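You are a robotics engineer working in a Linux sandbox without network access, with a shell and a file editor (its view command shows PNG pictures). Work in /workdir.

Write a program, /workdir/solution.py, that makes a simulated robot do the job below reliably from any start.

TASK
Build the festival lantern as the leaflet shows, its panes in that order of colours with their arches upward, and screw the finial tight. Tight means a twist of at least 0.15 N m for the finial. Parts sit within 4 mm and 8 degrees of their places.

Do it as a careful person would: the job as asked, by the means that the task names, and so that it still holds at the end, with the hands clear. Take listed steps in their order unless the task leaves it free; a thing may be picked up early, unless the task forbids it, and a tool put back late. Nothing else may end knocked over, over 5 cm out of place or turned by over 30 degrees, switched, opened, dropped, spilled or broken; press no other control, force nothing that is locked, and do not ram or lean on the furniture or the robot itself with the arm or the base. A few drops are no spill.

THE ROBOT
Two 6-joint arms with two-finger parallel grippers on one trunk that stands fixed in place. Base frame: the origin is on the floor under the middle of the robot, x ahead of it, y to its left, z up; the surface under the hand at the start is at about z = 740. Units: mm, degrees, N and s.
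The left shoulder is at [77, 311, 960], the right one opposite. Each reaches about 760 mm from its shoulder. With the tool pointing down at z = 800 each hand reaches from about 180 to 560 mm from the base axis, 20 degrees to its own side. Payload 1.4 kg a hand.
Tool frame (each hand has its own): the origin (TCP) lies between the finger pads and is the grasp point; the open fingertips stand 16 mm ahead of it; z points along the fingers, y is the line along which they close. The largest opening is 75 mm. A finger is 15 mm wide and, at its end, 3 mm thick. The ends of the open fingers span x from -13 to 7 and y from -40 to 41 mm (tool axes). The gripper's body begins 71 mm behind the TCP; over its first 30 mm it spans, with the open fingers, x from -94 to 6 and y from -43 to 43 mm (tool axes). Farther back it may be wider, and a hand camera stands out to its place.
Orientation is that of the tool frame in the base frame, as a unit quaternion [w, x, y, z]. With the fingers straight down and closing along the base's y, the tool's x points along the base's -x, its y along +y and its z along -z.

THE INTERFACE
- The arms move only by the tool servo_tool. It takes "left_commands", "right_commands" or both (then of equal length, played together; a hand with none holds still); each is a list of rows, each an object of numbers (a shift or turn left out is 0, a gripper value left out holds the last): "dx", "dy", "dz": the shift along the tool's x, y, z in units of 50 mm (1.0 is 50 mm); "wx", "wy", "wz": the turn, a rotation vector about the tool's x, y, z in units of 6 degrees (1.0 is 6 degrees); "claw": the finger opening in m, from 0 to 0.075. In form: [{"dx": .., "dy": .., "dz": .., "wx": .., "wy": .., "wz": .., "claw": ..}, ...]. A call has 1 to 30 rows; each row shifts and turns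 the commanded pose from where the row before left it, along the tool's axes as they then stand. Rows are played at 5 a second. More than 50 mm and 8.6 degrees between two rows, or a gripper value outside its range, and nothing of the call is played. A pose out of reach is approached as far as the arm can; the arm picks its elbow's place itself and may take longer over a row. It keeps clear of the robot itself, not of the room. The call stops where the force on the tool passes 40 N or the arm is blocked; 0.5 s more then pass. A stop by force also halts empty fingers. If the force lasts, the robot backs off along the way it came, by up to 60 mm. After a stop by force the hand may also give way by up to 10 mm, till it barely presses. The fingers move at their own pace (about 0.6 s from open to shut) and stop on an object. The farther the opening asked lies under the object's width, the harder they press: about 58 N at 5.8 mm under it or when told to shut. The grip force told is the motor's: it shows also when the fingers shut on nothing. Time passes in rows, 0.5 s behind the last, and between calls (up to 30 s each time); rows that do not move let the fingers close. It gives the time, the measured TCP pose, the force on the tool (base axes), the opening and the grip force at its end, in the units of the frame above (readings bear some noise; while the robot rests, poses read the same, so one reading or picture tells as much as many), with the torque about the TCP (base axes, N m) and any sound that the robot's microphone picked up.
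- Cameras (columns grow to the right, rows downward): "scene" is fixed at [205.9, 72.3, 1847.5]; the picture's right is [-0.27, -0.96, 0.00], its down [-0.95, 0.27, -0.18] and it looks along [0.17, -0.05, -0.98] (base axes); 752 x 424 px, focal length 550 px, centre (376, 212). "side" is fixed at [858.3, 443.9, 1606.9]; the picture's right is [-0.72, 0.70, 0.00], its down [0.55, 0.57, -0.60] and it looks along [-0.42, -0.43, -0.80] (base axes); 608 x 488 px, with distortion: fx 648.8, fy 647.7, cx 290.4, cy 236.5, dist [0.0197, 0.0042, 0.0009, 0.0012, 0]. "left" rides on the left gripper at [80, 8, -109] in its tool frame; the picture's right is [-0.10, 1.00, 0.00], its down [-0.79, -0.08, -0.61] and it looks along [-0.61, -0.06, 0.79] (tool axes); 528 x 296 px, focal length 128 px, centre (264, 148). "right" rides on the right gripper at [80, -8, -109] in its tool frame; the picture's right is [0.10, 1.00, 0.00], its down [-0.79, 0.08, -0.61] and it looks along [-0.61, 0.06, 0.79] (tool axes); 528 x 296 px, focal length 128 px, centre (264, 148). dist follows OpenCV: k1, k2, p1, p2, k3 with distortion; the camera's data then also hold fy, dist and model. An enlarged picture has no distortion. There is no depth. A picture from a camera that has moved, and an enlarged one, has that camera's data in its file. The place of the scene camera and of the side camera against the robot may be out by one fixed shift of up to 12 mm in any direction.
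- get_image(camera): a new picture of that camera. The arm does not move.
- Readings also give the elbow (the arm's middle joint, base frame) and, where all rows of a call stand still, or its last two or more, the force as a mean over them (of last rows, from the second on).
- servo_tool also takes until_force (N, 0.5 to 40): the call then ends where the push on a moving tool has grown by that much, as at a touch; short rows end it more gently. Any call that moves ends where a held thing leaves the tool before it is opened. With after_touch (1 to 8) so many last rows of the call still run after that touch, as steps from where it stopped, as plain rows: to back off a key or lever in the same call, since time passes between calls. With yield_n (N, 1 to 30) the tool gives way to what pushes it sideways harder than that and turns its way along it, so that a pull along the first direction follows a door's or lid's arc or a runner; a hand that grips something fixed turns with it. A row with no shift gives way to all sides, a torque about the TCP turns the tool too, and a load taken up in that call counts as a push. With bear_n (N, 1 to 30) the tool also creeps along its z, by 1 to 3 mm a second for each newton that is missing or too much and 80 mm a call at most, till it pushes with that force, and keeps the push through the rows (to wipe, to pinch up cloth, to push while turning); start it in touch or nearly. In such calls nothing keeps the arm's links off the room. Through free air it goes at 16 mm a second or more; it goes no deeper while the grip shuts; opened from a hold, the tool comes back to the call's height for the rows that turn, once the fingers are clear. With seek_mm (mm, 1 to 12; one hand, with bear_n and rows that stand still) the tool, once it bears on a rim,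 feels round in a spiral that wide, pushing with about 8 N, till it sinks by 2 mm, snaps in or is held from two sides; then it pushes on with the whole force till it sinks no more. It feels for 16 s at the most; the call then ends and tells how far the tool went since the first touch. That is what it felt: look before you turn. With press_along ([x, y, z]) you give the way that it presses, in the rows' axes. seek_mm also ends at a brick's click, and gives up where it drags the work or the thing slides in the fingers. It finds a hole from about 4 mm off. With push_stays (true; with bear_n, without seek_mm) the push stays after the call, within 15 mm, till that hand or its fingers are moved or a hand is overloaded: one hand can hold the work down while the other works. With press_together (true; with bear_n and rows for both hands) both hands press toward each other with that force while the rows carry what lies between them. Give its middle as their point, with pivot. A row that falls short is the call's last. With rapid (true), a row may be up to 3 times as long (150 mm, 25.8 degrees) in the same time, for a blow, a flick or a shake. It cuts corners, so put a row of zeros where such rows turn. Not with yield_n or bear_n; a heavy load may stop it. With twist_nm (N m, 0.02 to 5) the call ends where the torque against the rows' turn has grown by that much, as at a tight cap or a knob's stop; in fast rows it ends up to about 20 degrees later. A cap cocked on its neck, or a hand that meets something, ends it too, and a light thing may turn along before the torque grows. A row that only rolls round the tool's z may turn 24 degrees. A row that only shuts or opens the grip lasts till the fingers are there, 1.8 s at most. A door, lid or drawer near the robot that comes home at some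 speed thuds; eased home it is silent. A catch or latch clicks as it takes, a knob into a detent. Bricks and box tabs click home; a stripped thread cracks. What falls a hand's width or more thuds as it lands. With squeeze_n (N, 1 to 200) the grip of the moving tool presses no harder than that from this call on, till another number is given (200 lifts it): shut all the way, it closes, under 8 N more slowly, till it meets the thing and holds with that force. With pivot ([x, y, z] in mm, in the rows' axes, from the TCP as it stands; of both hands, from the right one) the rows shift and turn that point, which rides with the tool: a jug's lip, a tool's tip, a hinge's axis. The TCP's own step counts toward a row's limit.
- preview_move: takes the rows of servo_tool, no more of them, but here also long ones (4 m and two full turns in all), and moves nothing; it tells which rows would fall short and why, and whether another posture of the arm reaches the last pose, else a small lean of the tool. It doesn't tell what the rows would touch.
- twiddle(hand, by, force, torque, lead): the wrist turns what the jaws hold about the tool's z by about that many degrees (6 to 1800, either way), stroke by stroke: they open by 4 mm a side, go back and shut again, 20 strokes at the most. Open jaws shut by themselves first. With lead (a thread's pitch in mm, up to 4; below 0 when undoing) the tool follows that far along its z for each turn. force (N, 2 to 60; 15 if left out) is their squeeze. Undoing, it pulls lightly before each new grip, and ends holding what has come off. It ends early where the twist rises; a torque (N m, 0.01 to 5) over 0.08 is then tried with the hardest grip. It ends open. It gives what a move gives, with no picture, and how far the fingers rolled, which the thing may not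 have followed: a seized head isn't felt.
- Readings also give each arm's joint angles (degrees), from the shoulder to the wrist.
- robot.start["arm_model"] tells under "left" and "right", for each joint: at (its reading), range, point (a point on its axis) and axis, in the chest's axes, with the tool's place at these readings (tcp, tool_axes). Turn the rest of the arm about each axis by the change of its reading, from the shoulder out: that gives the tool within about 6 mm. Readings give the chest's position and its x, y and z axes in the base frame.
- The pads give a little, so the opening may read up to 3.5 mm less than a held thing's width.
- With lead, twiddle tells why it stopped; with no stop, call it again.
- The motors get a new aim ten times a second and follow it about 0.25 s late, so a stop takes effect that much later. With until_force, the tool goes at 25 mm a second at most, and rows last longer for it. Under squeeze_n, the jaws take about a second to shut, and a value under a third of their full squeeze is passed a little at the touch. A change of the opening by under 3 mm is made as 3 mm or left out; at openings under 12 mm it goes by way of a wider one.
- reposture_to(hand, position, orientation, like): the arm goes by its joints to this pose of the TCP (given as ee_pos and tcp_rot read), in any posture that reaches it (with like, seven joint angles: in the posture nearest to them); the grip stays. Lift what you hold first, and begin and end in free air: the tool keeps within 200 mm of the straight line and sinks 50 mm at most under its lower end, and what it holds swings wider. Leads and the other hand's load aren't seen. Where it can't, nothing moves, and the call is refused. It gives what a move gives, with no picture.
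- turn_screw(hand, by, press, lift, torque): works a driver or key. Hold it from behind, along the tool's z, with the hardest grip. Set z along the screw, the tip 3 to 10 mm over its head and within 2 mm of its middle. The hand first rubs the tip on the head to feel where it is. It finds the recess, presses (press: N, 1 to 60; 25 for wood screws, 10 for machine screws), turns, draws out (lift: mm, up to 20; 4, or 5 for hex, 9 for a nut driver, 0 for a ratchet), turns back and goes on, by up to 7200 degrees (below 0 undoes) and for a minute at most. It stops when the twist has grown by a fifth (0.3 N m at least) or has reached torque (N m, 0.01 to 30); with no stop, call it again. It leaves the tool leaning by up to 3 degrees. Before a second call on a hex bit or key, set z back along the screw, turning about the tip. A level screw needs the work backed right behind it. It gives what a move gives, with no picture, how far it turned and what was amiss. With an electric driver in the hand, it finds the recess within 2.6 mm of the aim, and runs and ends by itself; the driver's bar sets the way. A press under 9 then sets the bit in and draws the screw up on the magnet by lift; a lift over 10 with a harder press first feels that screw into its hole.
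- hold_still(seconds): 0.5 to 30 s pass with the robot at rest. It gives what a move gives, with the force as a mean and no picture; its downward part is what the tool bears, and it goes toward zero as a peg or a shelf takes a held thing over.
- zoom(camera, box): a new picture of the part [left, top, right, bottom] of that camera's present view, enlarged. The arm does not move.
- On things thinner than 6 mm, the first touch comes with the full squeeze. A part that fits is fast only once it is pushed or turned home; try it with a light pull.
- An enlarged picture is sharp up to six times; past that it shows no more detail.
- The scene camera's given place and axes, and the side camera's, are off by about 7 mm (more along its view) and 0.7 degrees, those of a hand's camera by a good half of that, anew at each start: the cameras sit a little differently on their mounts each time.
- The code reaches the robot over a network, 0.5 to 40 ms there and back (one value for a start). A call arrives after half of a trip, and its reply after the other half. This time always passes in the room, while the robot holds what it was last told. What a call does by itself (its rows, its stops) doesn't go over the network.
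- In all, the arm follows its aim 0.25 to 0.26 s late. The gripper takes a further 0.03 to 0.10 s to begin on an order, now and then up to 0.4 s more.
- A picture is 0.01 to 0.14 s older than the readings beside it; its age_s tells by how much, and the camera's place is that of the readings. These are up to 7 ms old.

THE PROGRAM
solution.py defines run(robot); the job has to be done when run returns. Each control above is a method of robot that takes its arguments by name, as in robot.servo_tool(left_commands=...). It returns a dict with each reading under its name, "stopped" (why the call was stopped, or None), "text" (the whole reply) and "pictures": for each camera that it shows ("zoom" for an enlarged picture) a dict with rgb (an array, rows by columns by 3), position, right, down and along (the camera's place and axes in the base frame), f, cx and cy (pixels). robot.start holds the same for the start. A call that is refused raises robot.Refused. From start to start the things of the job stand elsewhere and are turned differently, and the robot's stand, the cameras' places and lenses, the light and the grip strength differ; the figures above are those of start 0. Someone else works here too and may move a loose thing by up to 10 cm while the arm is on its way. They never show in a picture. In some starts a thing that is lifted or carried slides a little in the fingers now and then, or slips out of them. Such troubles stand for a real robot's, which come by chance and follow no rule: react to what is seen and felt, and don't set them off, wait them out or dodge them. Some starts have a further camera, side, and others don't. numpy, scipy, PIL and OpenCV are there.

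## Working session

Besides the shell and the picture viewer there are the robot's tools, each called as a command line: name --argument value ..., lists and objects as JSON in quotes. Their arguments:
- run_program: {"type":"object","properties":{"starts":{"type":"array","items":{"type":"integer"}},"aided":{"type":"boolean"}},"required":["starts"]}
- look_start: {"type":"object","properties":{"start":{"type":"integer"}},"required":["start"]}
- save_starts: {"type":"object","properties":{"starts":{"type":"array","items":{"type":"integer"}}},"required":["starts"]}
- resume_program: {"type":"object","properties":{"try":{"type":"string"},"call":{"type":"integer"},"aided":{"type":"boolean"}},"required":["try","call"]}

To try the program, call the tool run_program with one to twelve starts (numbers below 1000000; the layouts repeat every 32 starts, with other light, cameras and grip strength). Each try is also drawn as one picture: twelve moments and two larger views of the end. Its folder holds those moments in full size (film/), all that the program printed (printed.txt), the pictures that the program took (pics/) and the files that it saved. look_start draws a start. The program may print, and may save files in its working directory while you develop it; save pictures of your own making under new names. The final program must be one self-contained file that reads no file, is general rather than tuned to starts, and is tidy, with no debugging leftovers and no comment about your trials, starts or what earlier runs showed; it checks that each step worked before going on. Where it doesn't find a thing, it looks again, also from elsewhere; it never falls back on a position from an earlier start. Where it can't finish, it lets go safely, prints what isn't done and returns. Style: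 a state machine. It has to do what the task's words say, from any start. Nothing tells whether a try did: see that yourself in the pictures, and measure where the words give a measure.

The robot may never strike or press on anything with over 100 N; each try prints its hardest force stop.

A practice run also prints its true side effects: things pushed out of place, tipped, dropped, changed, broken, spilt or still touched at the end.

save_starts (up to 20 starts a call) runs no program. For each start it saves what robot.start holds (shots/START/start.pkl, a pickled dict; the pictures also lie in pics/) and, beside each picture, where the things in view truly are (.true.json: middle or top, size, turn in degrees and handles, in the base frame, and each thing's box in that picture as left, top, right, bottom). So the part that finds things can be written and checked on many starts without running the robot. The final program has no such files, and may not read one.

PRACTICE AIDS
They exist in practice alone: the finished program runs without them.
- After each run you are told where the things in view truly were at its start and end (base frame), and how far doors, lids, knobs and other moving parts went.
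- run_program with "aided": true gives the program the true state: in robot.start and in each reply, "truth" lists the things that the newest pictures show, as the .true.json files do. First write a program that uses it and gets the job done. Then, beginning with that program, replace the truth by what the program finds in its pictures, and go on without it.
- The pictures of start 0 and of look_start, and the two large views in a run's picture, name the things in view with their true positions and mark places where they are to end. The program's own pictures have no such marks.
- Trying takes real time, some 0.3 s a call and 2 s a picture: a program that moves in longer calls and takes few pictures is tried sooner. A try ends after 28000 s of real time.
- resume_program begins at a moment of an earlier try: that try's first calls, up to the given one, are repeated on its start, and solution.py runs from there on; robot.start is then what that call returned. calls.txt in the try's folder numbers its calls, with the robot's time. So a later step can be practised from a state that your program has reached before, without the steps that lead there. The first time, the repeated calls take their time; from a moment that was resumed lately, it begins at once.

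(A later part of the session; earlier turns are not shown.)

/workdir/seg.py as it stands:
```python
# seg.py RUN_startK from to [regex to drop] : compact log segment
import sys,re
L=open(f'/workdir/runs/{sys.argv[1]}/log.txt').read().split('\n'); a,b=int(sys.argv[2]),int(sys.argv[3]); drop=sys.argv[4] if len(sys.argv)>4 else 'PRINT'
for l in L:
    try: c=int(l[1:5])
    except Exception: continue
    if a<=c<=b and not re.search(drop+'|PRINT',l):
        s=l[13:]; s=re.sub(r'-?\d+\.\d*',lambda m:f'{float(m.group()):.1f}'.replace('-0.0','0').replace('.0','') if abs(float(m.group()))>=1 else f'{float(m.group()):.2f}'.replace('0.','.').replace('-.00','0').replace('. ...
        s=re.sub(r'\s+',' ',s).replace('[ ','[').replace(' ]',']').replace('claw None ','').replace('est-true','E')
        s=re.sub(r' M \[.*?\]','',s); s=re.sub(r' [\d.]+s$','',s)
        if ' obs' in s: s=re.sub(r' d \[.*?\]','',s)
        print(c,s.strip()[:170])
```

run_program --starts '[108,109,110,111,112,113,114,115,116,117,118,119]' --aided true

```text
start 108: the program ran to its end; ended at 174 s after 158 calls; force stops 0; side effects: none; picture: runs/048_start108/film.png
truly, at the start (base frame, mm): lantern pillar middle [465.0, 215.0, 802.0], turned -90.0 degrees; lantern pane middle [465.0, 342.0, 792.0], turned -90.0 degrees; lantern pillar middle [540.0, 215.0, 802.0], turned -90.0 degrees; lantern pane middle [540.0, 422.0, 792.0], turned -90.0 degrees; lantern pillar middle [615.0, 215.0, 802.0], turned -90.0 degrees; lantern pane middle [540.0, 342.0, 792.0], turned -90.0 degrees; lantern pillar middle [465.0, 270.0, 802.0], turned -90.0 degrees; lantern pane middle [615.0, 422.0, 792.0], turned -90.0 degrees; lantern pillar middle [540.0, 270.0, 802.0], turned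 -90.0 degrees; lantern pane middle [615.0, 342.0, 792.0], turned -90.0 degrees; lantern pillar middle [615.0, 270.0, 802.0], turned -90.0 degrees; lantern pane middle [465.0, 422.0, 792.0], turned -90.0 degrees; candle holder middle [401.0, 178.0, 757.0], turned 155.0 degrees; battery candle middle [341.0, -10.0, 766.0], turned -133.0 degrees; roof ring middle [621.0, -139.0, 755.0], turned 7.0 degrees; lantern dome middle [678.0, -339.0, 794.0], turned 132.0 degrees
truly, at the end (base frame, mm): lantern pillar middle [465.0, 215.0, 802.0], turned -90.0 degrees; lantern pane middle [465.0, 342.0, 792.0], turned -90.0 degrees; lantern pillar middle [540.0, 215.0, 802.0], turned -90.0 degrees; lantern pane middle [540.0, 422.0, 792.0], turned -90.0 degrees; lantern pillar middle [615.0, 215.0, 802.0], turned -90.0 degrees; lantern pane middle [540.0, 342.0, 792.0], turned -90.0 degrees; lantern pillar middle [465.0, 270.0, 802.0], turned -90.0 degrees; lantern pane middle [615.0, 422.0, 792.0], turned -90.0 degrees; lantern pillar middle [540.0, 270.0, 802.0], turned -90.0 degrees; lantern pane middle [615.0, 342.0, 792.0], turned -90.0 degrees; lantern pillar middle [615.0, 270.0, 802.0], turned -90.0 degrees; lantern pane middle [465.0, 422.0, 792.0], turned -90.0 degrees; candle holder middle [401.0, 178.0, 757.0], turned 155.0 degrees; battery candle middle [341.0, -10.0, 766.0], turned -133.0 degrees; roof ring middle [621.0, -139.0, 755.0], turned 7.0 degrees; lantern dome middle [678.0, -339.0, 794.0], turned 132.0 degrees
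Not done: holder, candle, pillar, pillar, pillar, pillar, pillar, pillar, green, pink, blue, blue, pink, green, ring, dome, bead, finial

start 109: the program ran to its end; ended at 1597 s after 1526 calls; force stops 0; side effects: none; picture: runs/048_start109/film.png
truly, at the start (base frame, mm): lantern pillar middle [365.0, 165.0, 802.0], turned -90.0 degrees; lantern pane middle [365.0, 292.0, 792.0], turned -90.0 degrees; lantern pillar middle [440.0, 165.0, 802.0], turned -90.0 degrees; lantern pane middle [440.0, 372.0, 792.0], turned -90.0 degrees; lantern pillar middle [515.0, 165.0, 802.0], turned -90.0 degrees; lantern pane middle [440.0, 292.0, 792.0], turned -90.0 degrees; lantern pillar middle [365.0, 220.0, 802.0], turned -90.0 degrees; lantern pane middle [515.0, 372.0, 792.0], turned -90.0 degrees; lantern pillar middle [440.0, 220.0, 802.0], turned -90.0 degrees; lantern pane middle [515.0, 292.0, 792.0], turned -90.0 degrees; lantern pillar middle [515.0, 220.0, 802.0], turned -90.0 degrees; lantern pane middle [365.0, 372.0, 792.0], turned -90.0 degrees; candle holder middle [306.0, -91.0, 757.0], turned -54.0 degrees; battery candle middle [370.0, -174.0, 775.0], turned 104.0 degrees; roof ring middle [480.0, -180.0, 755.0], turned -90.0 degrees; lantern dome middle [491.0, -352.0, 794.0], turned -49.0 degrees
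truly, at the end (base frame, mm): lantern pillar middle [523.0, -13.0, 818.0], turned -91.0 degrees; lantern pane middle [494.0, -28.0, 808.0], turned 29.0 degrees; lantern pillar middle [524.0, 53.0, 818.0], turned -121.0 degrees; lantern pane middle [523.0, 20.0, 808.0], turned 89.0 degrees; lantern pillar middle [467.0, 86.0, 818.0], turned -122.0 degrees; lantern pane middle [495.0, 68.0, 808.0], turned -31.0 degrees; lantern pillar middle [466.0, -45.0, 818.0], turned -119.0 degrees; lantern pane middle [439.0, 69.0, 808.0], turned -151.0 degrees; lantern pillar middle [409.0, -12.0, 818.0], turned -131.0 degrees; lantern pane middle [411.0, 21.0, 808.0], turned -91.0 degrees; lantern pillar middle [410.0, 54.0, 818.0], turned -129.0 degrees; lantern pane middle [437.0, -29.0, 808.0], turned 149.0 degrees; candle holder middle [466.0, 21.0, 773.0], turned 50.0 degrees; battery candle middle [466.0, 21.0, 799.0], turned 132.0 degrees; roof ring middle [467.0, 20.0, 861.0], turned -151.0 degrees; lantern dome middle [466.0, 20.0, 905.0], turned -42.0 degrees
The finial is tight: 0.28 N m.
The lantern is built.

start 110: the program ran to its end; ended at 1488 s after 1510 calls; force stops 0; side effects: none; picture: runs/048_start110/film.png
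truly, at the start (base frame, mm): lantern pillar middle [415.0, 65.0, 802.0], turned -90.0 degrees; lantern pane middle [415.0, 192.0, 792.0], turned -90.0 degrees; lantern pillar middle [490.0, 65.0, 802.0], turned -90.0 degrees; lantern pane middle [490.0, 272.0, 792.0], turned -90.0 degrees; lantern pillar middle [565.0, 65.0, 802.0], turned -90.0 degrees; lantern pane middle [490.0, 192.0, 792.0], turned -90.0 degrees; lantern pillar middle [415.0, 120.0, 802.0], turned -90.0 degrees; lantern pane middle [565.0, 272.0, 792.0], turned -90.0 degrees; lantern pillar middle [490.0, 120.0, 802.0], turned -90.0 degrees; lantern pane middle [565.0, 192.0, 792.0], turned -90.0 degrees; lantern pillar middle [565.0, 120.0, 802.0], turned -90.0 degrees; lantern pane middle [415.0, 272.0, 792.0], turned -90.0 degrees; candle holder middle [372.0, -68.0, 757.0], turned -55.0 degrees; battery candle middle [355.0, -156.0, 775.0], turned -7.0 degrees; roof ring middle [530.0, -280.0, 755.0], turned -90.0 degrees; lantern dome middle [599.0, -451.0, 794.0], turned 149.0 degrees
truly, at the end (base frame, mm): lantern pillar middle [573.0, -113.0, 818.0], turned -129.0 degrees; lantern pane middle [543.0, -128.0, 808.0], turned -150.0 degrees; lantern pillar middle [573.0, -48.0, 818.0], turned -93.0 degrees; lantern pane middle [571.0, -81.0, 808.0], turned -90.0 degrees; lantern pillar middle [517.0, -14.0, 818.0], turned -108.0 degrees; lantern pane middle [544.0, -32.0, 808.0], turned -30.0 degrees; lantern pillar middle [515.0, -146.0, 818.0], turned -128.0 degrees; lantern pane middle [489.0, -32.0, 808.0], turned 30.0 degrees; lantern pillar middle [459.0, -112.0, 818.0], turned -131.0 degrees; lantern pane middle [461.0, -79.0, 808.0], turned -90.0 degrees; lantern pillar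 middle [459.0, -46.0, 818.0], turned -130.0 degrees; lantern pane middle [487.0, -129.0, 808.0], turned -31.0 degrees; candle holder middle [516.0, -80.0, 773.0], turned 59.0 degrees; battery candle middle [517.0, -80.0, 799.0], turned 102.0 degrees; roof ring middle [516.0, -80.0, 861.0], turned -31.0 degrees; lantern dome middle [515.0, -81.0, 905.0], turned -171.0 degrees
The finial is tight: 0.28 N m.
The lantern is built.

start 111: the program ran to its end; ended at 1419 s after 1711 calls; force stops 0; side effects: none; picture: runs/048_start111/film.png
truly, at the start (base frame, mm): lantern pillar middle [465.0, 115.0, 802.0], turned -90.0 degrees; lantern pane middle [465.0, 242.0, 792.0], turned -90.0 degrees; lantern pillar middle [540.0, 115.0, 802.0], turned -90.0 degrees; lantern pane middle [540.0, 322.0, 792.0], turned -90.0 degrees; lantern pillar middle [615.0, 115.0, 802.0], turned -90.0 degrees; lantern pane middle [540.0, 242.0, 792.0], turned -90.0 degrees; lantern pillar middle [465.0, 170.0, 802.0], turned -90.0 degrees; lantern pane middle [615.0, 322.0, 792.0], turned -90.0 degrees; lantern pillar middle [540.0, 170.0, 802.0], turned -90.0 degrees; lantern pane middle [615.0, 242.0, 792.0], turned -90.0 degrees; lantern pillar middle [615.0, 170.0, 802.0], turned -90.0 degrees; lantern pane middle [465.0, 322.0, 792.0], turned -90.0 degrees; candle holder middle [401.0, -20.0, 757.0], turned 126.0 degrees; battery candle middle [442.0, -196.0, 775.0], turned 82.0 degrees; roof ring middle [580.0, -230.0, 755.0], turned -90.0 degrees; lantern dome middle [615.0, -375.0, 794.0], turned -90.0 degrees
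truly, at the end (base frame, mm): lantern pillar middle [623.0, -63.0, 818.0], turned -130.0 degrees; lantern pane middle [536.0, 21.0, 808.0], turned 30.0 degrees; lantern pillar middle [623.0, 3.0, 818.0], turned -110.0 degrees; lantern pane middle [509.0, -29.0, 808.0], turned 90.0 degrees; lantern pillar middle [566.0, 36.0, 818.0], turned -121.0 degrees; lantern pane middle [594.0, 20.0, 808.0], turned -30.0 degrees; lantern pillar middle [566.0, -96.0, 818.0], turned -131.0 degrees; lantern pane middle [542.0, 242.0, 792.0], turned -90.0 degrees; lantern pillar middle [508.0, -63.0, 818.0], turned -120.0 degrees; lantern pane middle [466.0, 323.0, 792.0], turned -90.0 degrees; lantern pillar middle [508.0, 3.0, 818.0], turned -120.0 degrees; lantern pane middle [537.0, -79.0, 808.0], turned 150.0 degrees; candle holder middle [566.0, -29.0, 773.0], turned 130.0 degrees; battery candle middle [566.0, -29.0, 799.0], turned 105.0 degrees; roof ring middle [580.0, -230.0, 755.0], turned -90.0 degrees; lantern dome middle [615.0, -375.0, 794.0], turned -90.0 degrees
Not done: pink, green, ring, dome, bead, finial

start 112: the program ran to its end; ended at 1533 s after 1510 calls; force stops 0; side effects: none; picture: runs/048_start112/film.png
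truly, at the start (base frame, mm): lantern pillar middle [365.0, 165.0, 802.0], turned -90.0 degrees; lantern pane middle [365.0, 292.0, 792.0], turned -90.0 degrees; lantern pillar middle [440.0, 165.0, 802.0], turned -90.0 degrees; lantern pane middle [440.0, 372.0, 792.0], turned -90.0 degrees; lantern pillar middle [515.0, 165.0, 802.0], turned -90.0 degrees; lantern pane middle [440.0, 292.0, 792.0], turned -90.0 degrees; lantern pillar middle [365.0, 220.0, 802.0], turned -90.0 degrees; lantern pane middle [515.0, 372.0, 792.0], turned -90.0 degrees; lantern pillar middle [440.0, 220.0, 802.0], turned -90.0 degrees; lantern pane middle [515.0, 292.0, 792.0], turned -90.0 degrees; lantern pillar middle [515.0, 220.0, 802.0], turned -90.0 degrees; lantern pane middle [365.0, 372.0, 792.0], turned -90.0 degrees; candle holder middle [259.0, -243.0, 755.0], turned -33.0 degrees; battery candle middle [243.0, 76.0, 770.0], turned 104.0 degrees; roof ring middle [480.0, -180.0, 755.0], turned -90.0 degrees; lantern dome middle [601.0, -378.0, 792.0], turned 106.0 degrees
truly, at the end (base frame, mm): lantern pillar middle [522.0, -13.0, 818.0], turned -125.0 degrees; lantern pane middle [494.0, -29.0, 808.0], turned 30.0 degrees; lantern pillar middle [523.0, 53.0, 818.0], turned -120.0 degrees; lantern pane middle [521.0, 20.0, 808.0], turned 90.0 degrees; lantern pillar middle [466.0, 86.0, 818.0], turned -122.0 degrees; lantern pane middle [494.0, 68.0, 808.0], turned -30.0 degrees; lantern pillar middle [464.0, -46.0, 818.0], turned -124.0 degrees; lantern pane middle [438.0, 69.0, 808.0], turned -150.0 degrees; lantern pillar middle [408.0, -12.0, 818.0], turned -131.0 degrees; lantern pane middle [410.0, 21.0, 808.0], turned -90.0 degrees; lantern pillar middle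 [408.0, 54.0, 818.0], turned -119.0 degrees; lantern pane middle [437.0, -28.0, 808.0], turned 150.0 degrees; candle holder middle [465.0, 21.0, 773.0], turned -117.0 degrees; battery candle middle [465.0, 20.0, 799.0], turned -46.0 degrees; roof ring middle [465.0, 20.0, 861.0], turned -91.0 degrees; lantern dome middle [464.0, 19.0, 905.0], turned 95.0 degrees
The finial is tight: 0.25 N m.
The lantern is built.

start 113: the program ran to its end; ended at 1764 s after 1667 calls; force stops 0; side effects: none; picture: runs/048_start113/film.png
truly, at the start (base frame, mm): lantern pillar middle [415.0, 165.0, 802.0], turned -90.0 degrees; lantern pane middle [415.0, 292.0, 792.0], turned -90.0 degrees; lantern pillar middle [490.0, 165.0, 802.0], turned -90.0 degrees; lantern pane middle [490.0, 372.0, 792.0], turned -90.0 degrees; lantern pillar middle [565.0, 165.0, 802.0], turned -90.0 degrees; lantern pane middle [490.0, 292.0, 792.0], turned -90.0 degrees; lantern pillar middle [415.0, 220.0, 802.0], turned -90.0 degrees; lantern pane middle [565.0, 372.0, 792.0], turned -90.0 degrees; lantern pillar middle [490.0, 220.0, 802.0], turned -90.0 degrees; lantern pane middle [565.0, 292.0, 792.0], turned -90.0 degrees; lantern pillar middle [565.0, 220.0, 802.0], turned -90.0 degrees; lantern pane middle [415.0, 372.0, 792.0], turned -90.0 degrees; candle holder middle [416.0, -255.0, 757.0], turned -24.0 degrees; battery candle middle [386.0, -431.0, 766.0], turned -111.0 degrees; roof ring middle [530.0, -180.0, 755.0], turned -90.0 degrees; lantern dome middle [579.0, -351.0, 794.0], turned -147.0 degrees
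truly, at the end (base frame, mm): lantern pillar middle [573.0, -14.0, 818.0], turned -119.0 degrees; lantern pane middle [544.0, -28.0, 808.0], turned 29.0 degrees; lantern pillar middle [575.0, 52.0, 818.0], turned -118.0 degrees; lantern pane middle [572.0, 19.0, 808.0], turned 89.0 degrees; lantern pillar middle [518.0, 86.0, 818.0], turned -119.0 degrees; lantern pane middle [488.0, -28.0, 808.0], turned -31.0 degrees; lantern pillar middle [516.0, -46.0, 818.0], turned -137.0 degrees; lantern pane middle [490.0, 68.0, 808.0], turned -151.0 degrees; lantern pillar middle [459.0, -12.0, 818.0], turned -134.0 degrees; lantern pane middle [460.0, 20.0, 808.0], turned 89.0 degrees; lantern pillar middle [460.0, 53.0, 818.0], turned -118.0 degrees; lantern pane middle [545.0, 67.0, 808.0], turned -31.0 degrees; candle holder middle [517.0, 21.0, 773.0], turned -27.0 degrees; roof ring middle [517.0, 20.0, 861.0], turned -91.0 degrees; lantern dome middle [516.0, 21.0, 905.0], turned -176.0 degrees; finial bead middle [517.0, 20.0, 935.0], turned -176.0 degrees
The finial is tight: 0.27 N m.
The lantern is built.

start 114: the program ran to its end; ended at 1549 s after 1486 calls; force stops 0; side effects: none; picture: runs/048_start114/film.png
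truly, at the start (base frame, mm): lantern pillar middle [365.0, 165.0, 802.0], turned -90.0 degrees; lantern pane middle [365.0, 292.0, 792.0], turned -90.0 degrees; lantern pillar middle [440.0, 165.0, 802.0], turned -90.0 degrees; lantern pane middle [440.0, 372.0, 792.0], turned -90.0 degrees; lantern pillar middle [515.0, 165.0, 802.0], turned -90.0 degrees; lantern pane middle [440.0, 292.0, 792.0], turned -90.0 degrees; lantern pillar middle [365.0, 220.0, 802.0], turned -90.0 degrees; lantern pane middle [515.0, 372.0, 792.0], turned -90.0 degrees; lantern pillar middle [440.0, 220.0, 802.0], turned -90.0 degrees; lantern pane middle [515.0, 292.0, 792.0], turned -90.0 degrees; lantern pillar middle [515.0, 220.0, 802.0], turned -90.0 degrees; lantern pane middle [365.0, 372.0, 792.0], turned -90.0 degrees; candle holder middle [257.0, 46.0, 755.0], turned -105.0 degrees; battery candle middle [340.0, -130.0, 775.0], turned 169.0 degrees; roof ring middle [480.0, -180.0, 755.0], turned -90.0 degrees; lantern dome middle [480.0, -366.0, 794.0], turned 82.0 degrees
truly, at the end (base frame, mm): lantern pillar middle [522.0, -13.0, 818.0], turned -127.0 degrees; lantern pane middle [494.0, -29.0, 808.0], turned -151.0 degrees; lantern pillar middle [523.0, 53.0, 818.0], turned -121.0 degrees; lantern pane middle [521.0, 20.0, 808.0], turned 89.0 degrees; lantern pillar middle [467.0, 87.0, 818.0], turned -122.0 degrees; lantern pane middle [494.0, 68.0, 808.0], turned -31.0 degrees; lantern pillar middle [465.0, -45.0, 818.0], turned -130.0 degrees; lantern pane middle [439.0, 69.0, 808.0], turned -151.0 degrees; lantern pillar middle [408.0, -11.0, 818.0], turned -131.0 degrees; lantern pane middle [410.0, 22.0, 808.0], turned -91.0 degrees; lantern pillar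 middle [409.0, 55.0, 818.0], turned -128.0 degrees; lantern pane middle [437.0, -29.0, 808.0], turned 149.0 degrees; candle holder middle [466.0, 21.0, 773.0], turned 49.0 degrees; battery candle middle [466.0, 22.0, 799.0], turned -180.0 degrees; roof ring middle [466.0, 21.0, 861.0], turned -91.0 degrees; lantern dome middle [465.0, 21.0, 905.0], turned -65.0 degrees
The finial is tight: 0.30 N m.
The lantern is built.

start 115: the program ran to its end; ended at 1571 s after 1538 calls; force stops 0; side effects: none; picture: runs/048_start115/film.png
truly, at the start (base frame, mm): lantern pillar middle [415.0, 165.0, 802.0], turned -90.0 degrees; lantern pane middle [415.0, 292.0, 792.0], turned -90.0 degrees; lantern pillar middle [490.0, 165.0, 802.0], turned -90.0 degrees; lantern pane middle [490.0, 372.0, 792.0], turned -90.0 degrees; lantern pillar middle [565.0, 165.0, 802.0], turned -90.0 degrees; lantern pane middle [490.0, 292.0, 792.0], turned -90.0 degrees; lantern pillar middle [415.0, 220.0, 802.0], turned -90.0 degrees; lantern pane middle [565.0, 372.0, 792.0], turned -90.0 degrees; lantern pillar middle [490.0, 220.0, 802.0], turned -90.0 degrees; lantern pane middle [565.0, 292.0, 792.0], turned -90.0 degrees; lantern pillar middle [565.0, 220.0, 802.0], turned -90.0 degrees; lantern pane middle [415.0, 372.0, 792.0], turned -90.0 degrees; candle holder middle [374.0, -100.0, 757.0], turned -54.0 degrees; battery candle middle [357.0, 0.0, 775.0], turned -103.0 degrees; roof ring middle [530.0, -180.0, 755.0], turned -90.0 degrees; lantern dome middle [545.0, -411.0, 791.0], turned 25.0 degrees
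truly, at the end (base frame, mm): lantern pillar middle [573.0, -14.0, 818.0], turned -116.0 degrees; lantern pane middle [543.0, -28.0, 808.0], turned -151.0 degrees; lantern pillar middle [574.0, 52.0, 818.0], turned -116.0 degrees; lantern pane middle [572.0, 19.0, 808.0], turned 89.0 degrees; lantern pillar middle [517.0, 86.0, 818.0], turned -121.0 degrees; lantern pane middle [545.0, 68.0, 808.0], turned -31.0 degrees; lantern pillar middle [515.0, -46.0, 818.0], turned -132.0 degrees; lantern pane middle [490.0, 68.0, 808.0], turned -151.0 degrees; lantern pillar middle [459.0, -12.0, 818.0], turned -136.0 degrees; lantern pane middle [461.0, 21.0, 808.0], turned 89.0 degrees; lantern pillar middle [460.0, 54.0, 818.0], turned -125.0 degrees; lantern pane middle [488.0, -27.0, 808.0], turned 149.0 degrees; candle holder middle [517.0, 20.0, 773.0], turned -37.0 degrees; battery candle middle [517.0, 20.0, 799.0], turned -66.0 degrees; roof ring middle [517.0, 20.0, 861.0], turned -91.0 degrees; lantern dome middle [517.0, 19.0, 905.0], turned 24.0 degrees
The finial is tight: 0.25 N m.
The lantern is built.

start 116: the program ran to its end; ended at 1452 s after 1371 calls; force stops 0; side effects: none; picture: runs/048_start116/film.png
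truly, at the start (base frame, mm): lantern pillar middle [365.0, 165.0, 802.0], turned -90.0 degrees; lantern pane middle [365.0, 292.0, 792.0], turned -90.0 degrees; lantern pillar middle [440.0, 165.0, 802.0], turned -90.0 degrees; lantern pane middle [440.0, 372.0, 792.0], turned -90.0 degrees; lantern pillar middle [515.0, 165.0, 802.0], turned -90.0 degrees; lantern pane middle [440.0, 292.0, 792.0], turned -90.0 degrees; lantern pillar middle [365.0, 220.0, 802.0], turned -90.0 degrees; lantern pane middle [515.0, 372.0, 792.0], turned -90.0 degrees; lantern pillar middle [440.0, 220.0, 802.0], turned -90.0 degrees; lantern pane middle [515.0, 292.0, 792.0], turned -90.0 degrees; lantern pillar middle [515.0, 220.0, 802.0], turned -90.0 degrees; lantern pane middle [365.0, 372.0, 792.0], turned -90.0 degrees; candle holder middle [420.0, -431.0, 748.0], turned 2.0 degrees; battery candle middle [285.0, 38.0, 775.0], turned -63.0 degrees; roof ring middle [421.0, -178.0, 755.0], turned 160.0 degrees; lantern dome middle [573.0, -351.0, 794.0], turned -167.0 degrees
truly, at the end (base frame, mm): lantern pillar middle [523.0, -13.0, 818.0], turned -125.0 degrees; lantern pane middle [493.0, -27.0, 808.0], turned 29.0 degrees; lantern pillar middle [524.0, 53.0, 818.0], turned -118.0 degrees; lantern pane middle [521.0, 20.0, 808.0], turned 89.0 degrees; lantern pillar middle [467.0, 87.0, 818.0], turned -120.0 degrees; lantern pane middle [495.0, 69.0, 808.0], turned -31.0 degrees; lantern pillar middle [465.0, -45.0, 818.0], turned -133.0 degrees; lantern pane middle [439.0, 70.0, 808.0], turned -151.0 degrees; lantern pillar middle [409.0, -11.0, 818.0], turned -136.0 degrees; lantern pane middle [411.0, 22.0, 808.0], turned -91.0 degrees; lantern pillar middle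 [409.0, 54.0, 818.0], turned -131.0 degrees; lantern pane middle [438.0, -27.0, 808.0], turned 149.0 degrees; candle holder middle [466.0, 22.0, 773.0], turned -49.0 degrees; battery candle middle [466.0, 21.0, 799.0], turned 64.0 degrees; roof ring middle [467.0, 21.0, 861.0], turned 149.0 degrees; lantern dome middle [467.0, 21.0, 905.0], turned -149.0 degrees
The finial is tight: 0.25 N m.
The lantern is built.

start 117: the program ran to its end; ended at 1271 s after 1286 calls; force stops 0; side effects: none; picture: runs/048_start117/film.png
truly, at the start (base frame, mm): lantern pillar middle [415.0, 65.0, 802.0], turned -90.0 degrees; lantern pane middle [415.0, 192.0, 792.0], turned -90.0 degrees; lantern pillar middle [490.0, 65.0, 802.0], turned -90.0 degrees; lantern pane middle [490.0, 272.0, 792.0], turned -90.0 degrees; lantern pillar middle [565.0, 65.0, 802.0], turned -90.0 degrees; lantern pane middle [490.0, 192.0, 792.0], turned -90.0 degrees; lantern pillar middle [415.0, 120.0, 802.0], turned -90.0 degrees; lantern pane middle [565.0, 272.0, 792.0], turned -90.0 degrees; lantern pillar middle [490.0, 120.0, 802.0], turned -90.0 degrees; lantern pane middle [565.0, 192.0, 792.0], turned -90.0 degrees; lantern pillar middle [565.0, 120.0, 802.0], turned -90.0 degrees; lantern pane middle [415.0, 272.0, 792.0], turned -90.0 degrees; candle holder middle [312.0, -198.0, 756.0], turned 71.0 degrees; battery candle middle [352.0, -267.0, 775.0], turned -141.0 degrees; roof ring middle [530.0, -280.0, 755.0], turned -90.0 degrees; lantern dome middle [387.0, -473.0, 794.0], turned -24.0 degrees
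truly, at the end (base frame, mm): lantern pillar middle [573.0, -114.0, 818.0], turned -132.0 degrees; lantern pane middle [544.0, -130.0, 808.0], turned -150.0 degrees; lantern pillar middle [572.0, -48.0, 818.0], turned -87.0 degrees; lantern pane middle [571.0, -81.0, 808.0], turned -90.0 degrees; lantern pillar middle [515.0, -15.0, 818.0], turned -110.0 degrees; lantern pane middle [544.0, -31.0, 808.0], turned -30.0 degrees; lantern pillar middle [515.0, -147.0, 818.0], turned -131.0 degrees; lantern pane middle [486.0, -32.0, 808.0], turned -151.0 degrees; lantern pillar middle [458.0, -114.0, 818.0], turned -131.0 degrees; lantern pane middle [458.0, -81.0, 808.0], turned -90.0 degrees; lantern pillar middle [458.0, -48.0, 818.0], turned -132.0 degrees; lantern pane middle [487.0, -130.0, 808.0], turned -30.0 degrees; candle holder middle [515.0, -80.0, 773.0], turned -80.0 degrees; battery candle middle [514.0, -80.0, 799.0], turned 134.0 degrees; roof ring middle [515.0, -82.0, 861.0], turned -30.0 degrees; lantern dome middle [515.0, -83.0, 905.0], turned 37.0 degrees
Not done: finial

start 118: the program ran to its end; ended at 1549 s after 1479 calls; force stops 0; side effects: none; picture: runs/048_start118/film.png
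truly, at the start (base frame, mm): lantern pillar middle [415.0, 115.0, 802.0], turned -90.0 degrees; lantern pane middle [415.0, 242.0, 792.0], turned -90.0 degrees; lantern pillar middle [490.0, 115.0, 802.0], turned -90.0 degrees; lantern pane middle [490.0, 322.0, 792.0], turned -90.0 degrees; lantern pillar middle [565.0, 115.0, 802.0], turned -90.0 degrees; lantern pane middle [490.0, 242.0, 792.0], turned -90.0 degrees; lantern pillar middle [415.0, 170.0, 802.0], turned -90.0 degrees; lantern pane middle [565.0, 322.0, 792.0], turned -90.0 degrees; lantern pillar middle [490.0, 170.0, 802.0], turned -90.0 degrees; lantern pane middle [565.0, 242.0, 792.0], turned -90.0 degrees; lantern pillar middle [565.0, 170.0, 802.0], turned -90.0 degrees; lantern pane middle [415.0, 322.0, 792.0], turned -90.0 degrees; candle holder middle [311.0, 61.0, 756.0], turned 107.0 degrees; battery candle middle [332.0, -129.0, 775.0], turned 75.0 degrees; roof ring middle [381.0, -295.0, 755.0], turned -161.0 degrees; lantern dome middle [556.0, -424.0, 794.0], turned 2.0 degrees
truly, at the end (base frame, mm): lantern pillar middle [573.0, -63.0, 818.0], turned -132.0 degrees; lantern pane middle [543.0, -78.0, 808.0], turned 29.0 degrees; lantern pillar middle [573.0, 3.0, 818.0], turned -108.0 degrees; lantern pane middle [571.0, -30.0, 808.0], turned 89.0 degrees; lantern pillar middle [517.0, 36.0, 818.0], turned -123.0 degrees; lantern pane middle [544.0, 18.0, 808.0], turned -31.0 degrees; lantern pillar middle [515.0, -95.0, 818.0], turned -132.0 degrees; lantern pane middle [490.0, 19.0, 808.0], turned -151.0 degrees; lantern pillar middle [459.0, -62.0, 818.0], turned -118.0 degrees; lantern pane middle [461.0, -29.0, 808.0], turned -91.0 degrees; lantern pillar middle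 [459.0, 4.0, 818.0], turned -127.0 degrees; lantern pane middle [488.0, -77.0, 808.0], turned 149.0 degrees; candle holder middle [516.0, -29.0, 773.0], turned 61.0 degrees; battery candle middle [517.0, -29.0, 799.0], turned 79.0 degrees; roof ring middle [516.0, -29.0, 861.0], turned -91.0 degrees; lantern dome middle [515.0, -30.0, 905.0], turned -91.0 degrees
The finial is tight: 0.26 N m.
The lantern is built.

start 119: the program ran to its end; ended at 1465 s after 1396 calls; force stops 0; side effects: none; picture: runs/048_start119/film.png
truly, at the start (base frame, mm): lantern pillar middle [365.0, 165.0, 802.0], turned -90.0 degrees; lantern pane middle [365.0, 292.0, 792.0], turned -90.0 degrees; lantern pillar middle [440.0, 165.0, 802.0], turned -90.0 degrees; lantern pane middle [440.0, 372.0, 792.0], turned -90.0 degrees; lantern pillar middle [515.0, 165.0, 802.0], turned -90.0 degrees; lantern pane middle [440.0, 292.0, 792.0], turned -90.0 degrees; lantern pillar middle [365.0, 220.0, 802.0], turned -90.0 degrees; lantern pane middle [515.0, 372.0, 792.0], turned -90.0 degrees; lantern pillar middle [440.0, 220.0, 802.0], turned -90.0 degrees; lantern pane middle [515.0, 292.0, 792.0], turned -90.0 degrees; lantern pillar middle [515.0, 220.0, 802.0], turned -90.0 degrees; lantern pane middle [365.0, 372.0, 792.0], turned -90.0 degrees; candle holder middle [355.0, -223.0, 757.0], turned 90.0 degrees; battery candle middle [299.0, 85.0, 775.0], turned 124.0 degrees; roof ring middle [480.0, -180.0, 755.0], turned -90.0 degrees; lantern dome middle [410.0, -411.0, 791.0], turned 101.0 degrees
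truly, at the end (base frame, mm): lantern pillar middle [522.0, -14.0, 818.0], turned -124.0 degrees; lantern pane middle [493.0, -28.0, 808.0], turned -150.0 degrees; lantern pillar middle [523.0, 52.0, 818.0], turned -118.0 degrees; lantern pane middle [520.0, 20.0, 808.0], turned 90.0 degrees; lantern pillar middle [466.0, 85.0, 818.0], turned -120.0 degrees; lantern pane middle [493.0, 67.0, 808.0], turned 150.0 degrees; lantern pillar middle [464.0, -46.0, 818.0], turned -136.0 degrees; lantern pane middle [438.0, 68.0, 808.0], turned -150.0 degrees; lantern pillar middle [408.0, -13.0, 818.0], turned -130.0 degrees; lantern pane middle [410.0, 21.0, 808.0], turned -90.0 degrees; lantern pillar middle [409.0, 53.0, 818.0], turned -128.0 degrees; lantern pane middle [436.0, -30.0, 808.0], turned 149.0 degrees; candle holder middle [465.0, 20.0, 773.0], turned -135.0 degrees; battery candle middle [465.0, 20.0, 799.0], turned -110.0 degrees; roof ring middle [465.0, 20.0, 861.0], turned -91.0 degrees; lantern dome middle [466.0, 20.0, 905.0], turned 92.0 degrees
The finial is tight: 0.28 N m.
The lantern is built.
```

```bash
cd /workdir; sed -i 's/11:(515,20)}/11:(515,20),12:(565,70),13:(465,20),14:(515,-80),15:(565,-30),16:(465,20),17:(515,20),18:(465,20),19:(515,20),20:(465,20),21:(515,-80),22:(515,-30),23:(465,20)}/' dev.py; for s in 108 109 110 111 112 113 114 115 116 117 118 119; do echo "== $s"; grep -E "SETBACK|DOUBTFUL|STOPPED|OUTOFREACH|TEXT" runs/048_start$s/log.txt | cut -c1-130 | awk '{k=$0; sub(/^\[[^]]*\] */,"",k); if(k==p){n++} else {if(n>0) print "     x" n+1; print; n=0}; p=k} END{if(n>0) print "     x" n+1}' | head -24; done
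```

```text
== 108
[  31   52.4] SETBACK examine the right camera does not show the fingers
     x15
== 109
[ 766  738.2]    STOPPED stopped in row 12 (left hand): the held thing left the tool; the commanded pose is now the measured one
[ 766  738.2]    TEXT heard: thud
[ 767  739.3] SETBACK carry the left arm was stopped: stopped in row 12 (left hand): the held thing left the tool; the commanded p
[ 886  873.4]   DOUBTFUL ['pillar [57.6  32.79 16.11] ax[-0.14 -0.04] | est-true [-0.53 -0.25  0.11] tilt 0']
[ 988  977.1]    STOPPED stopped in row 6 (right hand): the held thing left the tool; the commanded pose is now the measured one
[ 989  978.2] SETBACK carry the right arm was stopped: stopped in row 6 (right hand): the held thing left the tool; the commanded 
== 110
== 111
[ 885  788.8] SETBACK fit the green has slid in the fingers
[ 889  793.1] SETBACK carry the green has slid in the fingers
[1658 1373.2] SETBACK fit the pink has slid in the fingers
[1662 1377.8] SETBACK carry the pink has slid in the fingers
== 112
[ 113  132.1] SETBACK fetch the candle is not where it was
[1175 1094.2]    OUTOFREACH ['right hand out of reach, approached as far as the arm can: row 20 (row 20: the arm would meet the ot
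[1176 1095.3] SETBACK run_down the right arm was stopped: out of reach
[1179 1099.0]    OUTOFREACH ['right hand out of reach, approached as far as the arm can: row 1 (row 1: the arm would meet the othe
[1180 1100.1] SETBACK reach the right arm was stopped: out of reach
[1183 1103.5]    OUTOFREACH ['right hand out of reach, approached as far as the arm can: row 1 (row 1: the arm would meet the othe
[1184 1104.7] SETBACK reach the right arm was stopped: out of reach
[1187 1108.1]    OUTOFREACH ['right hand out of reach, approached as far as the arm can: row 1 (row 1: the arm would meet the othe
[1188 1109.2] SETBACK reach the right arm was stopped: out of reach
[1191 1112.9]    OUTOFREACH ['right hand out of reach, approached as far as the arm can: row 1 (row 1: the arm would meet the othe
[1192 1114.0] SETBACK reach the right arm was stopped: out of reach
[1195 1117.5]    OUTOFREACH ['right hand out of reach, approached as far as the arm can: row 1 (row 1: the arm would meet the othe
[1196 1118.6] SETBACK reach the right arm was stopped: out of reach
[1199 1122.1]    OUTOFREACH ['right hand out of reach, approached as far as the arm can: row 1 (row 1: the arm would meet the othe
[1200 1123.3] SETBACK reach the right arm was stopped: out of reach
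== 113
[ 699  632.6]    STOPPED stopped in row 10 (left hand): the held thing left the tool; the commanded pose is now the measured one
[ 699  632.6]    TEXT heard: thud
[ 700  633.7] SETBACK carry the left arm was stopped: stopped in row 10 (left hand): the held thing left the tool; the commanded p
[ 968  927.5]    STOPPED stopped in row 20 (left hand): the held thing left the tool; the commanded pose is now the measured one
[ 969  928.7] SETBACK carry the left arm was stopped: stopped in row 20 (left hand): the held thing left the tool; the commanded p
[1375 1355.2]    OUTOFREACH ['left hand out of reach, approached as far as the arm can: row 9 (row 9: the arm would meet the other
[1376 1356.3] SETBACK regrip the left arm was stopped: out of reach
== 114
[ 993  997.4]    STOPPED stopped in row 6 (right hand): the held thing left the tool; the commanded pose is now the measured one
[ 994  998.5] SETBACK carry the right arm was stopped: stopped in row 6 (right hand): the held thing left the tool; the commanded 
== 115
[ 851  773.9]   DOUBTFUL ['pillar [57.73 32.58 16.17] ax[-0.07  0.01] | est-true [-0.34 -0.41  0.17] tilt 0']
== 116
== 117
[ 899  883.4] SETBACK fetch the ring is not where it was
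[ 923  910.9]    STOPPED stopped in row 12 (right hand): the held thing left the tool; the commanded pose is now the measured one
[ 924  912.0] SETBACK carry the right arm was stopped: stopped in row 12 (right hand): the held thing left the tool; the commanded
[1223 1187.9]    OUTOFREACH ['right hand out of reach, approached as far as the arm can: row 2 (row 2: the arm would meet the othe
[1224 1189.1] SETBACK run_down the right arm was stopped: out of reach
[1227 1192.7]    OUTOFREACH ['right hand out of reach, approached as far as the arm can: row 1 (row 1: the arm would meet the othe
[1228 1193.8] SETBACK reach the right arm was stopped: out of reach
[1231 1197.3]    OUTOFREACH ['right hand out of reach, approached as far as the arm can: row 1 (row 1: the arm would meet the othe
[1232 1198.4] SETBACK reach the right arm was stopped: out of reach
[1235 1201.8]    OUTOFREACH ['right hand out of reach, approached as far as the arm can: row 1 (row 1: the arm would meet the othe
[1236 1203.0] SETBACK reach the right arm was stopped: out of reach
[1239 1206.4]    OUTOFREACH ['right hand out of reach, approached as far as the arm can: row 1 (row 1: the arm would meet the othe
[1240 1207.5] SETBACK reach the right arm was stopped: out of reach
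[1243 1211.0]    OUTOFREACH ['right hand out of reach, approached as far as the arm can: row 1 (row 1: the arm would meet the othe
[1244 1212.1] SETBACK reach the right arm was stopped: out of reach
[1247 1215.6]    OUTOFREACH ['right hand out of reach, approached as far as the arm can: row 1 (row 1: the arm would meet the othe
[1248 1216.7] SETBACK reach the right arm was stopped: out of reach
[1251 1220.2]    OUTOFREACH ['right hand out of reach, approached as far as the arm can: row 1 (row 1: the arm would meet the othe
[1252 1221.3] SETBACK reach the right arm was stopped: out of reach
[1255 1224.7]    OUTOFREACH ['right hand out of reach, approached as far as the arm can: row 1 (row 1: the arm would meet the othe
[1256 1225.8] SETBACK reach the right arm was stopped: out of reach
[1259 1229.3]    OUTOFREACH ['right hand out of reach, approached as far as the arm can: row 1 (row 1: the arm would meet the othe
[1260 1230.4] SETBACK reach the right arm was stopped: out of reach
[1263 1233.9]    OUTOFREACH ['right hand out of reach, approached as far as the arm can: row 1 (row 1: the arm would meet the othe
== 118
[1084 1036.9] SETBACK tug the finial has not caught the thread
== 119
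[1031 1002.0]    OUTOFREACH ['right hand out of reach, approached as far as the arm can: row 20 (row 20: the arm would meet the ot
[1032 1003.1] SETBACK run_down the right arm was stopped: out of reach
[1035 1006.7]    OUTOFREACH ['right hand out of reach, approached as far as the arm can: row 1 (row 1: the arm would meet the othe
[1036 1007.8] SETBACK reach the right arm was stopped: out of reach
[1039 1011.2]    OUTOFREACH ['right hand out of reach, approached as far as the arm can: row 1 (row 1: the arm would meet the othe
[1040 1012.3] SETBACK reach the right arm was stopped: out of reach
[1043 1015.7]    OUTOFREACH ['right hand out of reach, approached as far as the arm can: row 1 (row 1: the arm would meet the othe
[1044 1016.8] SETBACK reach the right arm was stopped: out of reach
[1047 1020.2]    OUTOFREACH ['right hand out of reach, approached as far as the arm can: row 1 (row 1: the arm would meet the othe
[1048 1021.3] SETBACK reach the right arm was stopped: out of reach
[1051 1024.7]    OUTOFREACH ['right hand out of reach, approached as far as the arm can: row 1 (row 1: the arm would meet the othe
[1052 1025.8] SETBACK reach the right arm was stopped: out of reach
[1055 1029.2]    OUTOFREACH ['right hand out of reach, approached as far as the arm can: row 1 (row 1: the arm would meet the othe
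[1056 1030.3] SETBACK reach the right arm was stopped: out of reach
[1059 1033.7]    OUTOFREACH ['right hand out of reach, approached as far as the arm can: row 1 (row 1: the arm would meet the othe
[1060 1034.8] SETBACK reach the right arm was stopped: out of reach
[1063 1038.1]    OUTOFREACH ['right hand out of reach, approached as far as the arm can: row 1 (row 1: the arm would meet the othe
[1064 1039.3] SETBACK reach the right arm was stopped: out of reach
[1067 1042.6]    OUTOFREACH ['right hand out of reach, approached as far as the arm can: row 1 (row 1: the arm would meet the othe
[1068 1043.8] SETBACK reach the right arm was stopped: out of reach
[1071 1047.1]    OUTOFREACH ['right hand out of reach, approached as far as the arm can: row 1 (row 1: the arm would meet the othe
[1072 1048.2] SETBACK reach the right arm was stopped: out of reach
[1075 1051.6]    OUTOFREACH ['right hand out of reach, approached as far as the arm can: row 1 (row 1: the arm would meet the othe
[1076 1052.7] SETBACK reach the right arm was stopped: out of reach
```

```bash
cd /workdir && grep -h OUTOFREACH runs/048_start112/log.txt | head -2; python3 seg.py 048_start112 1150 1210 | grep -v -E "^[0-9]+ (finial|dome|ring) " | cut -c1-250 | head -50; ls runs/048_start108/pics | head -40 | tr '\n' ' '; head -20 runs/048_start108/log.txt | cut -c1-200
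```

```text
[1175 1094.2]    OUTOFREACH ['right hand out of reach, approached as far as the arm can: row 20 (row 20: the arm would meet the other arm; short by 1.0 mm and 3.0 degrees)']
[1179 1099.0]    OUTOFREACH ['right hand out of reach, approached as far as the arm can: row 1 (row 1: the arm would meet the other arm; short by 12.0 mm and 3.0 degrees)']
1150 obs295 r tcp [-7.2 -17 211.9] sup 338/.46
1151 play r n3 tcp [-7.3 -15.8 205.3] err [-.67 -.61 -6.2] 1.2 F [-1.1 -.80 -.90] gap 25 g35.5
1154 obs296 r tcp [-7.3 -16.2 206.5] sup 224/.37
1154 ROOF a0 h84 sway [-.70 -.60] tw .40 push 0 Fz -.90 Mz -.06 raw -.05 trim [-.90 -1.6] hand[-1 -1 -1 0 0 0] d [-1 -1] y153 r [0 0] y-90
1155 play r n3 claw 42 tcp [-6.6 -15.6 207.7] err [.12 0 -4.9] .96 F [-.20 -.50 .40] gap 41.9 g.10
1155 STATE reach finial sb0 rt2297
1156 play r n5 tcp [-19.8 -41.1 222.6] err [1.7 1.3 -1.9] .28 F [.30 .50 -.30] gap 41.9 g0
1157 play r n17 claw 42 tcp [-25.1 -21.8 241.9] err [-1 -1.1 -2] .22 F [-.30 -.40 .80] gap 41.9 g.10
1160 obs297 r tcp [-25.8 -19.3 246.1] sup 259/.74
1163 obs298 r tcp [-25.9 -18.8 246.2] sup 538/.73
1163 ROOF a0 h87.3 sway [-.20 -1.1] tw .20 push 0 Fz .80 Mz -.02 raw -.02 trim [0 0] hand[-9 2 -34 0 0 0] d [-1 -1] y153 r [0 0] y-90
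1164 play r n6 tcp [-7.9 -8.5 218.3] err [-.47 -1.4 -1.1] .14 F [-.10 -.40 .20] gap 41.9 g0
1164 STATE regrip finial sb0 rt2308
1165 play r n12 tcp [.64 -9.2 217.7] err [-.08 -.52 -.45] .49 F [-1.2 .50 .10] gap 41.9 g.10
1168 obs299 r tcp [-.49 -8.6 218.3] sup 473/.71
1168 ROOF a60 h87.6 sway [-.10 -1.1] tw .30 push 0 Fz .10 Mz 0 raw .01 trim [0 0] hand[-2 0 2 0 0 1] d [-1 -1] y153 r [0 0] y-90
1169 play r n2 tcp [.21 -11.5 218.8] err [.72 -.25 -1.3] .56 F [-.80 -.20 -.50] gap 41.9 g.10
1172 obs300 r tcp [.20 -11.1 218.4] sup 475/.71
1172 ROOF a60 h87.6 sway [-.20 -.90] tw .30 push 0 Fz -.50 Mz 0 raw .01 trim [0 0] hand[0 0 0 0 0 0] d [-1 -1] y153 r [0 0] y-90
1173 play r n6 claw 0 {'squeeze_n': 25} tcp [-.71 -11.2 219] err [-.18 -.36 -.72] .25 F [-.60 .10 0] gap 25 g25.3
1173 STATE run_down finial sb0 rt2322
1174 play r n5 tcp [.84 -7.6 219] err [1.6 8 11] 3.2 F [-3.5 -2 6.9] gap 25 g25.5
1175 OUTOFREACH ['right hand out of reach, approached as far as the arm can: row 20 (row 20: the arm would meet the other arm; short by 1 mm and 3 degrees)']
1176 play r n25 tcp [-8.6 1.6 217.4] err [8.8 -2.6 9.2] 15.4 F [-1.3 -1.7 6.6] gap 25 g25.4
1176 SETBACK run_down the right arm was stopped: out of reach
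1176 STATE recover finial sb1 rt2351
1177 play r n5 tcp [-9.7 1.3 215.4] err [-1.1 -.30 -1.2] .31 F [-2.3 -.80 7.2] gap 25 g25.5
1178 play r n3 claw 42 tcp [-17.4 .09 204.6] err [-9.1 -1.7 -11.9] 3.6 F [-.60 -.70 -.30] gap 41.9 g.10
1178 STATE reach finial sb1 rt2360
1179 OUTOFREACH ['right hand out of reach, approached as far as the arm can: row 1 (row 1: the arm would meet the other arm; short by 12 mm and 3 degrees)']
1180 play r n5 tcp [-19.4 -.12 203.2] err [14.7 -4.1 -29.7] .62 F [-.20 -.80 .30] gap 41.9 g.10
1180 SETBACK reach the right arm was stopped: out of reach
1180 STATE recover finial sb2 rt2361
1181 play r n5 tcp [-19.9 -.41 203.5] err [-.38 -.23 -1] .21 F [.10 .80 .30] gap 41.9 g0
1182 play r n3 claw 42 tcp [-19.9 -.41 203.6] err [-.38 -.23 -.91] .21 F [-.10 -.20 -.90] gap 41.9 g0
1182 STATE reach finial sb2 rt2363
1183 OUTOFREACH ['right hand out of reach, approached as far as the arm can: row 1 (row 1: the arm would meet the other arm; short by 8 mm and 0 degrees)']
1184 play r n5 tcp [-19.9 -.31 203.7] err [16.6 -3.7 -28.3] .13 F [.70 -.60 0] gap 41.9 g0
1184 SETBACK reach the right arm was stopped: out of reach
1184 STATE recover finial sb3 rt2364
1185 play r n5 tcp [-19.7 -.11 206.2] err [.30 .28 1.2] .15 F [-.40 -.60 -.40] gap 41.9 g.10
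1186 play r n3 claw 42 tcp [-19.7 -.11 206.3] err [.30 .28 1.3] .15 F [-.30 -.50 .20] gap 41.9 g.10
1186 STATE reach finial sb3 rt2365
1187 OUTOFREACH ['right hand out of reach, approached as far as the arm can: row 1 (row 1: the arm would meet the other arm; short by 11 mm and 0 degrees)']
1188 play r n5 tcp [-19.7 -.11 206.3] err [16.6 -3.8 -28.4] .14 F [-1.1 -.10 .40] gap 41.9 g0
1188 SETBACK reach the right arm was stopped: out of reach
1188 STATE recover finial sb4 rt2367
1189 play r n5 tcp [-19.8 -.51 206.7] err [.02 -.31 -.91] .12 F [-.20 2 .10] gap 41.9 g0
1190 play r n3 claw 42 tcp [-19.9 -.62 206.7] err [-.08 -.41 -.91] .12 F [1.4 -.30 -.50] gap 41.9 g.20
1190 STATE reach finial sb4 rt2368
000_left.json 000_left.png 000_right.json 000_right.png 000_scene.json 000_scene.png 000_side.json 000_side.png 001_scene.json 001_scene.png 005_scene.json 005_scene.png 006_zoom.json 006_zoom.png 007_zoom.json 007_zoom.png 008_zoom.json 008_zoom.png 009_zoom.json 009_zoom.png 010_zoom.json 010_zoom.png 011_zoom.json 011_zoom.png 014_left.json 014_left.png 015_zoom.json 015_zoom.png 016_left.json 016_left.png 017_zoom.json 017_zoom.png 019_left.json 019_left.png 020_zoom.json 020_zoom.png 023_left.json 023_left.png 024_zoom.json 024_zoom.png [   0    0.0] STATE survey  sb0 rt0
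[   2    3.7]    play l n12 claw None  tcp [-367.76  421.76  252.  ] err [0.54 0.25 0.25] 0.12 F [ 0.1  0.9 -0.7] M [-0.02  0.02  0.02] gap 74.9 g0.1
[   3    9.3]    play r n25 claw None  tcp [-369.15 -577.74  249.7 ] err [-0.4  -0.27 -1.62] 0.14 F [ 0.1  0.  -0.5] M [0.01 0.   0.03] gap 74.9 g0.0
[  10    9.3]   FIND find_part True dome [ 113.57 -410.19    0.57] ax[-0.45  0.64] | est-true [ 0.22 -0.69  0.56] tilt 0 z1.00 perched True moved 425.0 2s
[  10    9.3]   FIND find_part True ring [  56.   -209.34    0.26] ax[-0.28  0.11] | est-true [-0.03 -0.33  0.26] tilt 0 z1.00 perched True moved 216.7 2s
[  10    9.3]   FIND find_part True candle [-222.71  -78.37   37.96] ax[-23.79  -4.45] | est-true [-9.51 -0.4  -2.61] tilt 0 z-0.91 perched True moved 247.2 2s
[  10    9.3]   FIND find_part True holder [-164.09  108.05    0.  ] ax[ 0. -0.] | est-true [-0.11  0.06 -0.1 ] tilt 0 z1.00 perched False moved 196.5 3s
[  10    9.3]   FIND find_part True bead [-177.89 -465.76   -9.  ] ax[0. 0.] z1.00 perched False moved 498.7 2s
[  10    9.3]   FIND find_part True finial [-192.54 -340.25   12.7 ] ax[53.88 19.5 ] z0.00 perched False moved 378.2 2s
[  10    9.3] [555.65  79.83 758.96] [('pink', [-100.0, 272.0, 0.0]), ('blue', [-100.0, 352.0, 0.0]), ('blue', [-25.0, 272.0, 0.0]), ('green', [-25.0, 352.0, 0.0]), ('green', [50.0, 272.0, 0.0]), ('pi
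[  10    9.3] STATE choose  sb0 rt51
[  10    9.3] STATE plan holder sb0 rt51
[  10    9.3] STATE examine holder sb0 rt51
[  11   29.3]    play l n19 claw 50  tcp [-185.54  121.46  200.81] err [-0.61 -0.26 -0.38] 0.15 F [-0.6 -0.6 -1. ] M [-0.02 -0.01  0.05] gap 49.9 g0.1
[  15   29.3]  obs1 l tcp [-195.97  130.22  212.23] d [  6.63   4.99 -15.71  -3.33   0.37  -2.15] sup 1036/0.92 0.8s
[  16   32.7]    play l n9 claw 50  tcp [-164.75   61.18  179.81] err [-1.07  0.42 -0.14] 0.53 F [-1.4 -0.4 -0.3] M [ 0.01 -0.01  0.  ] gap 49.9 g0.1
[  18   32.7]  obs2 l tcp [-165.88   62.44  178.47] d [ 2.15 -0.03  0.21 -0.08  0.45 -0.09] sup 853/0.91 0.5s
[  19   36.4]    play l n12 claw 50  tcp [-183.13  129.16  173.94] err [ 0.31 -2.4  -0.06] 0.55 F [-1.5  0.6  0.3] M [-0.04 -0.02 -0.01] gap 49.9 g0.1
[  21   36.4]  obs3 l tcp [-182.49  128.65  174.5 ] d [-0.73 -0.54 -0.39  0.09 -0.26  0.03] sup 965/0.91 0.6s
[  22   41.8]    play l n20 claw None  tcp [-379.64  427.63  255.01] err [-0.76  0.59 -0.22] 0.47 F [ 0.  -0.6 -0.5] M [ 0.03 -0.02  0.  ] gap 49.9 g0.1
```

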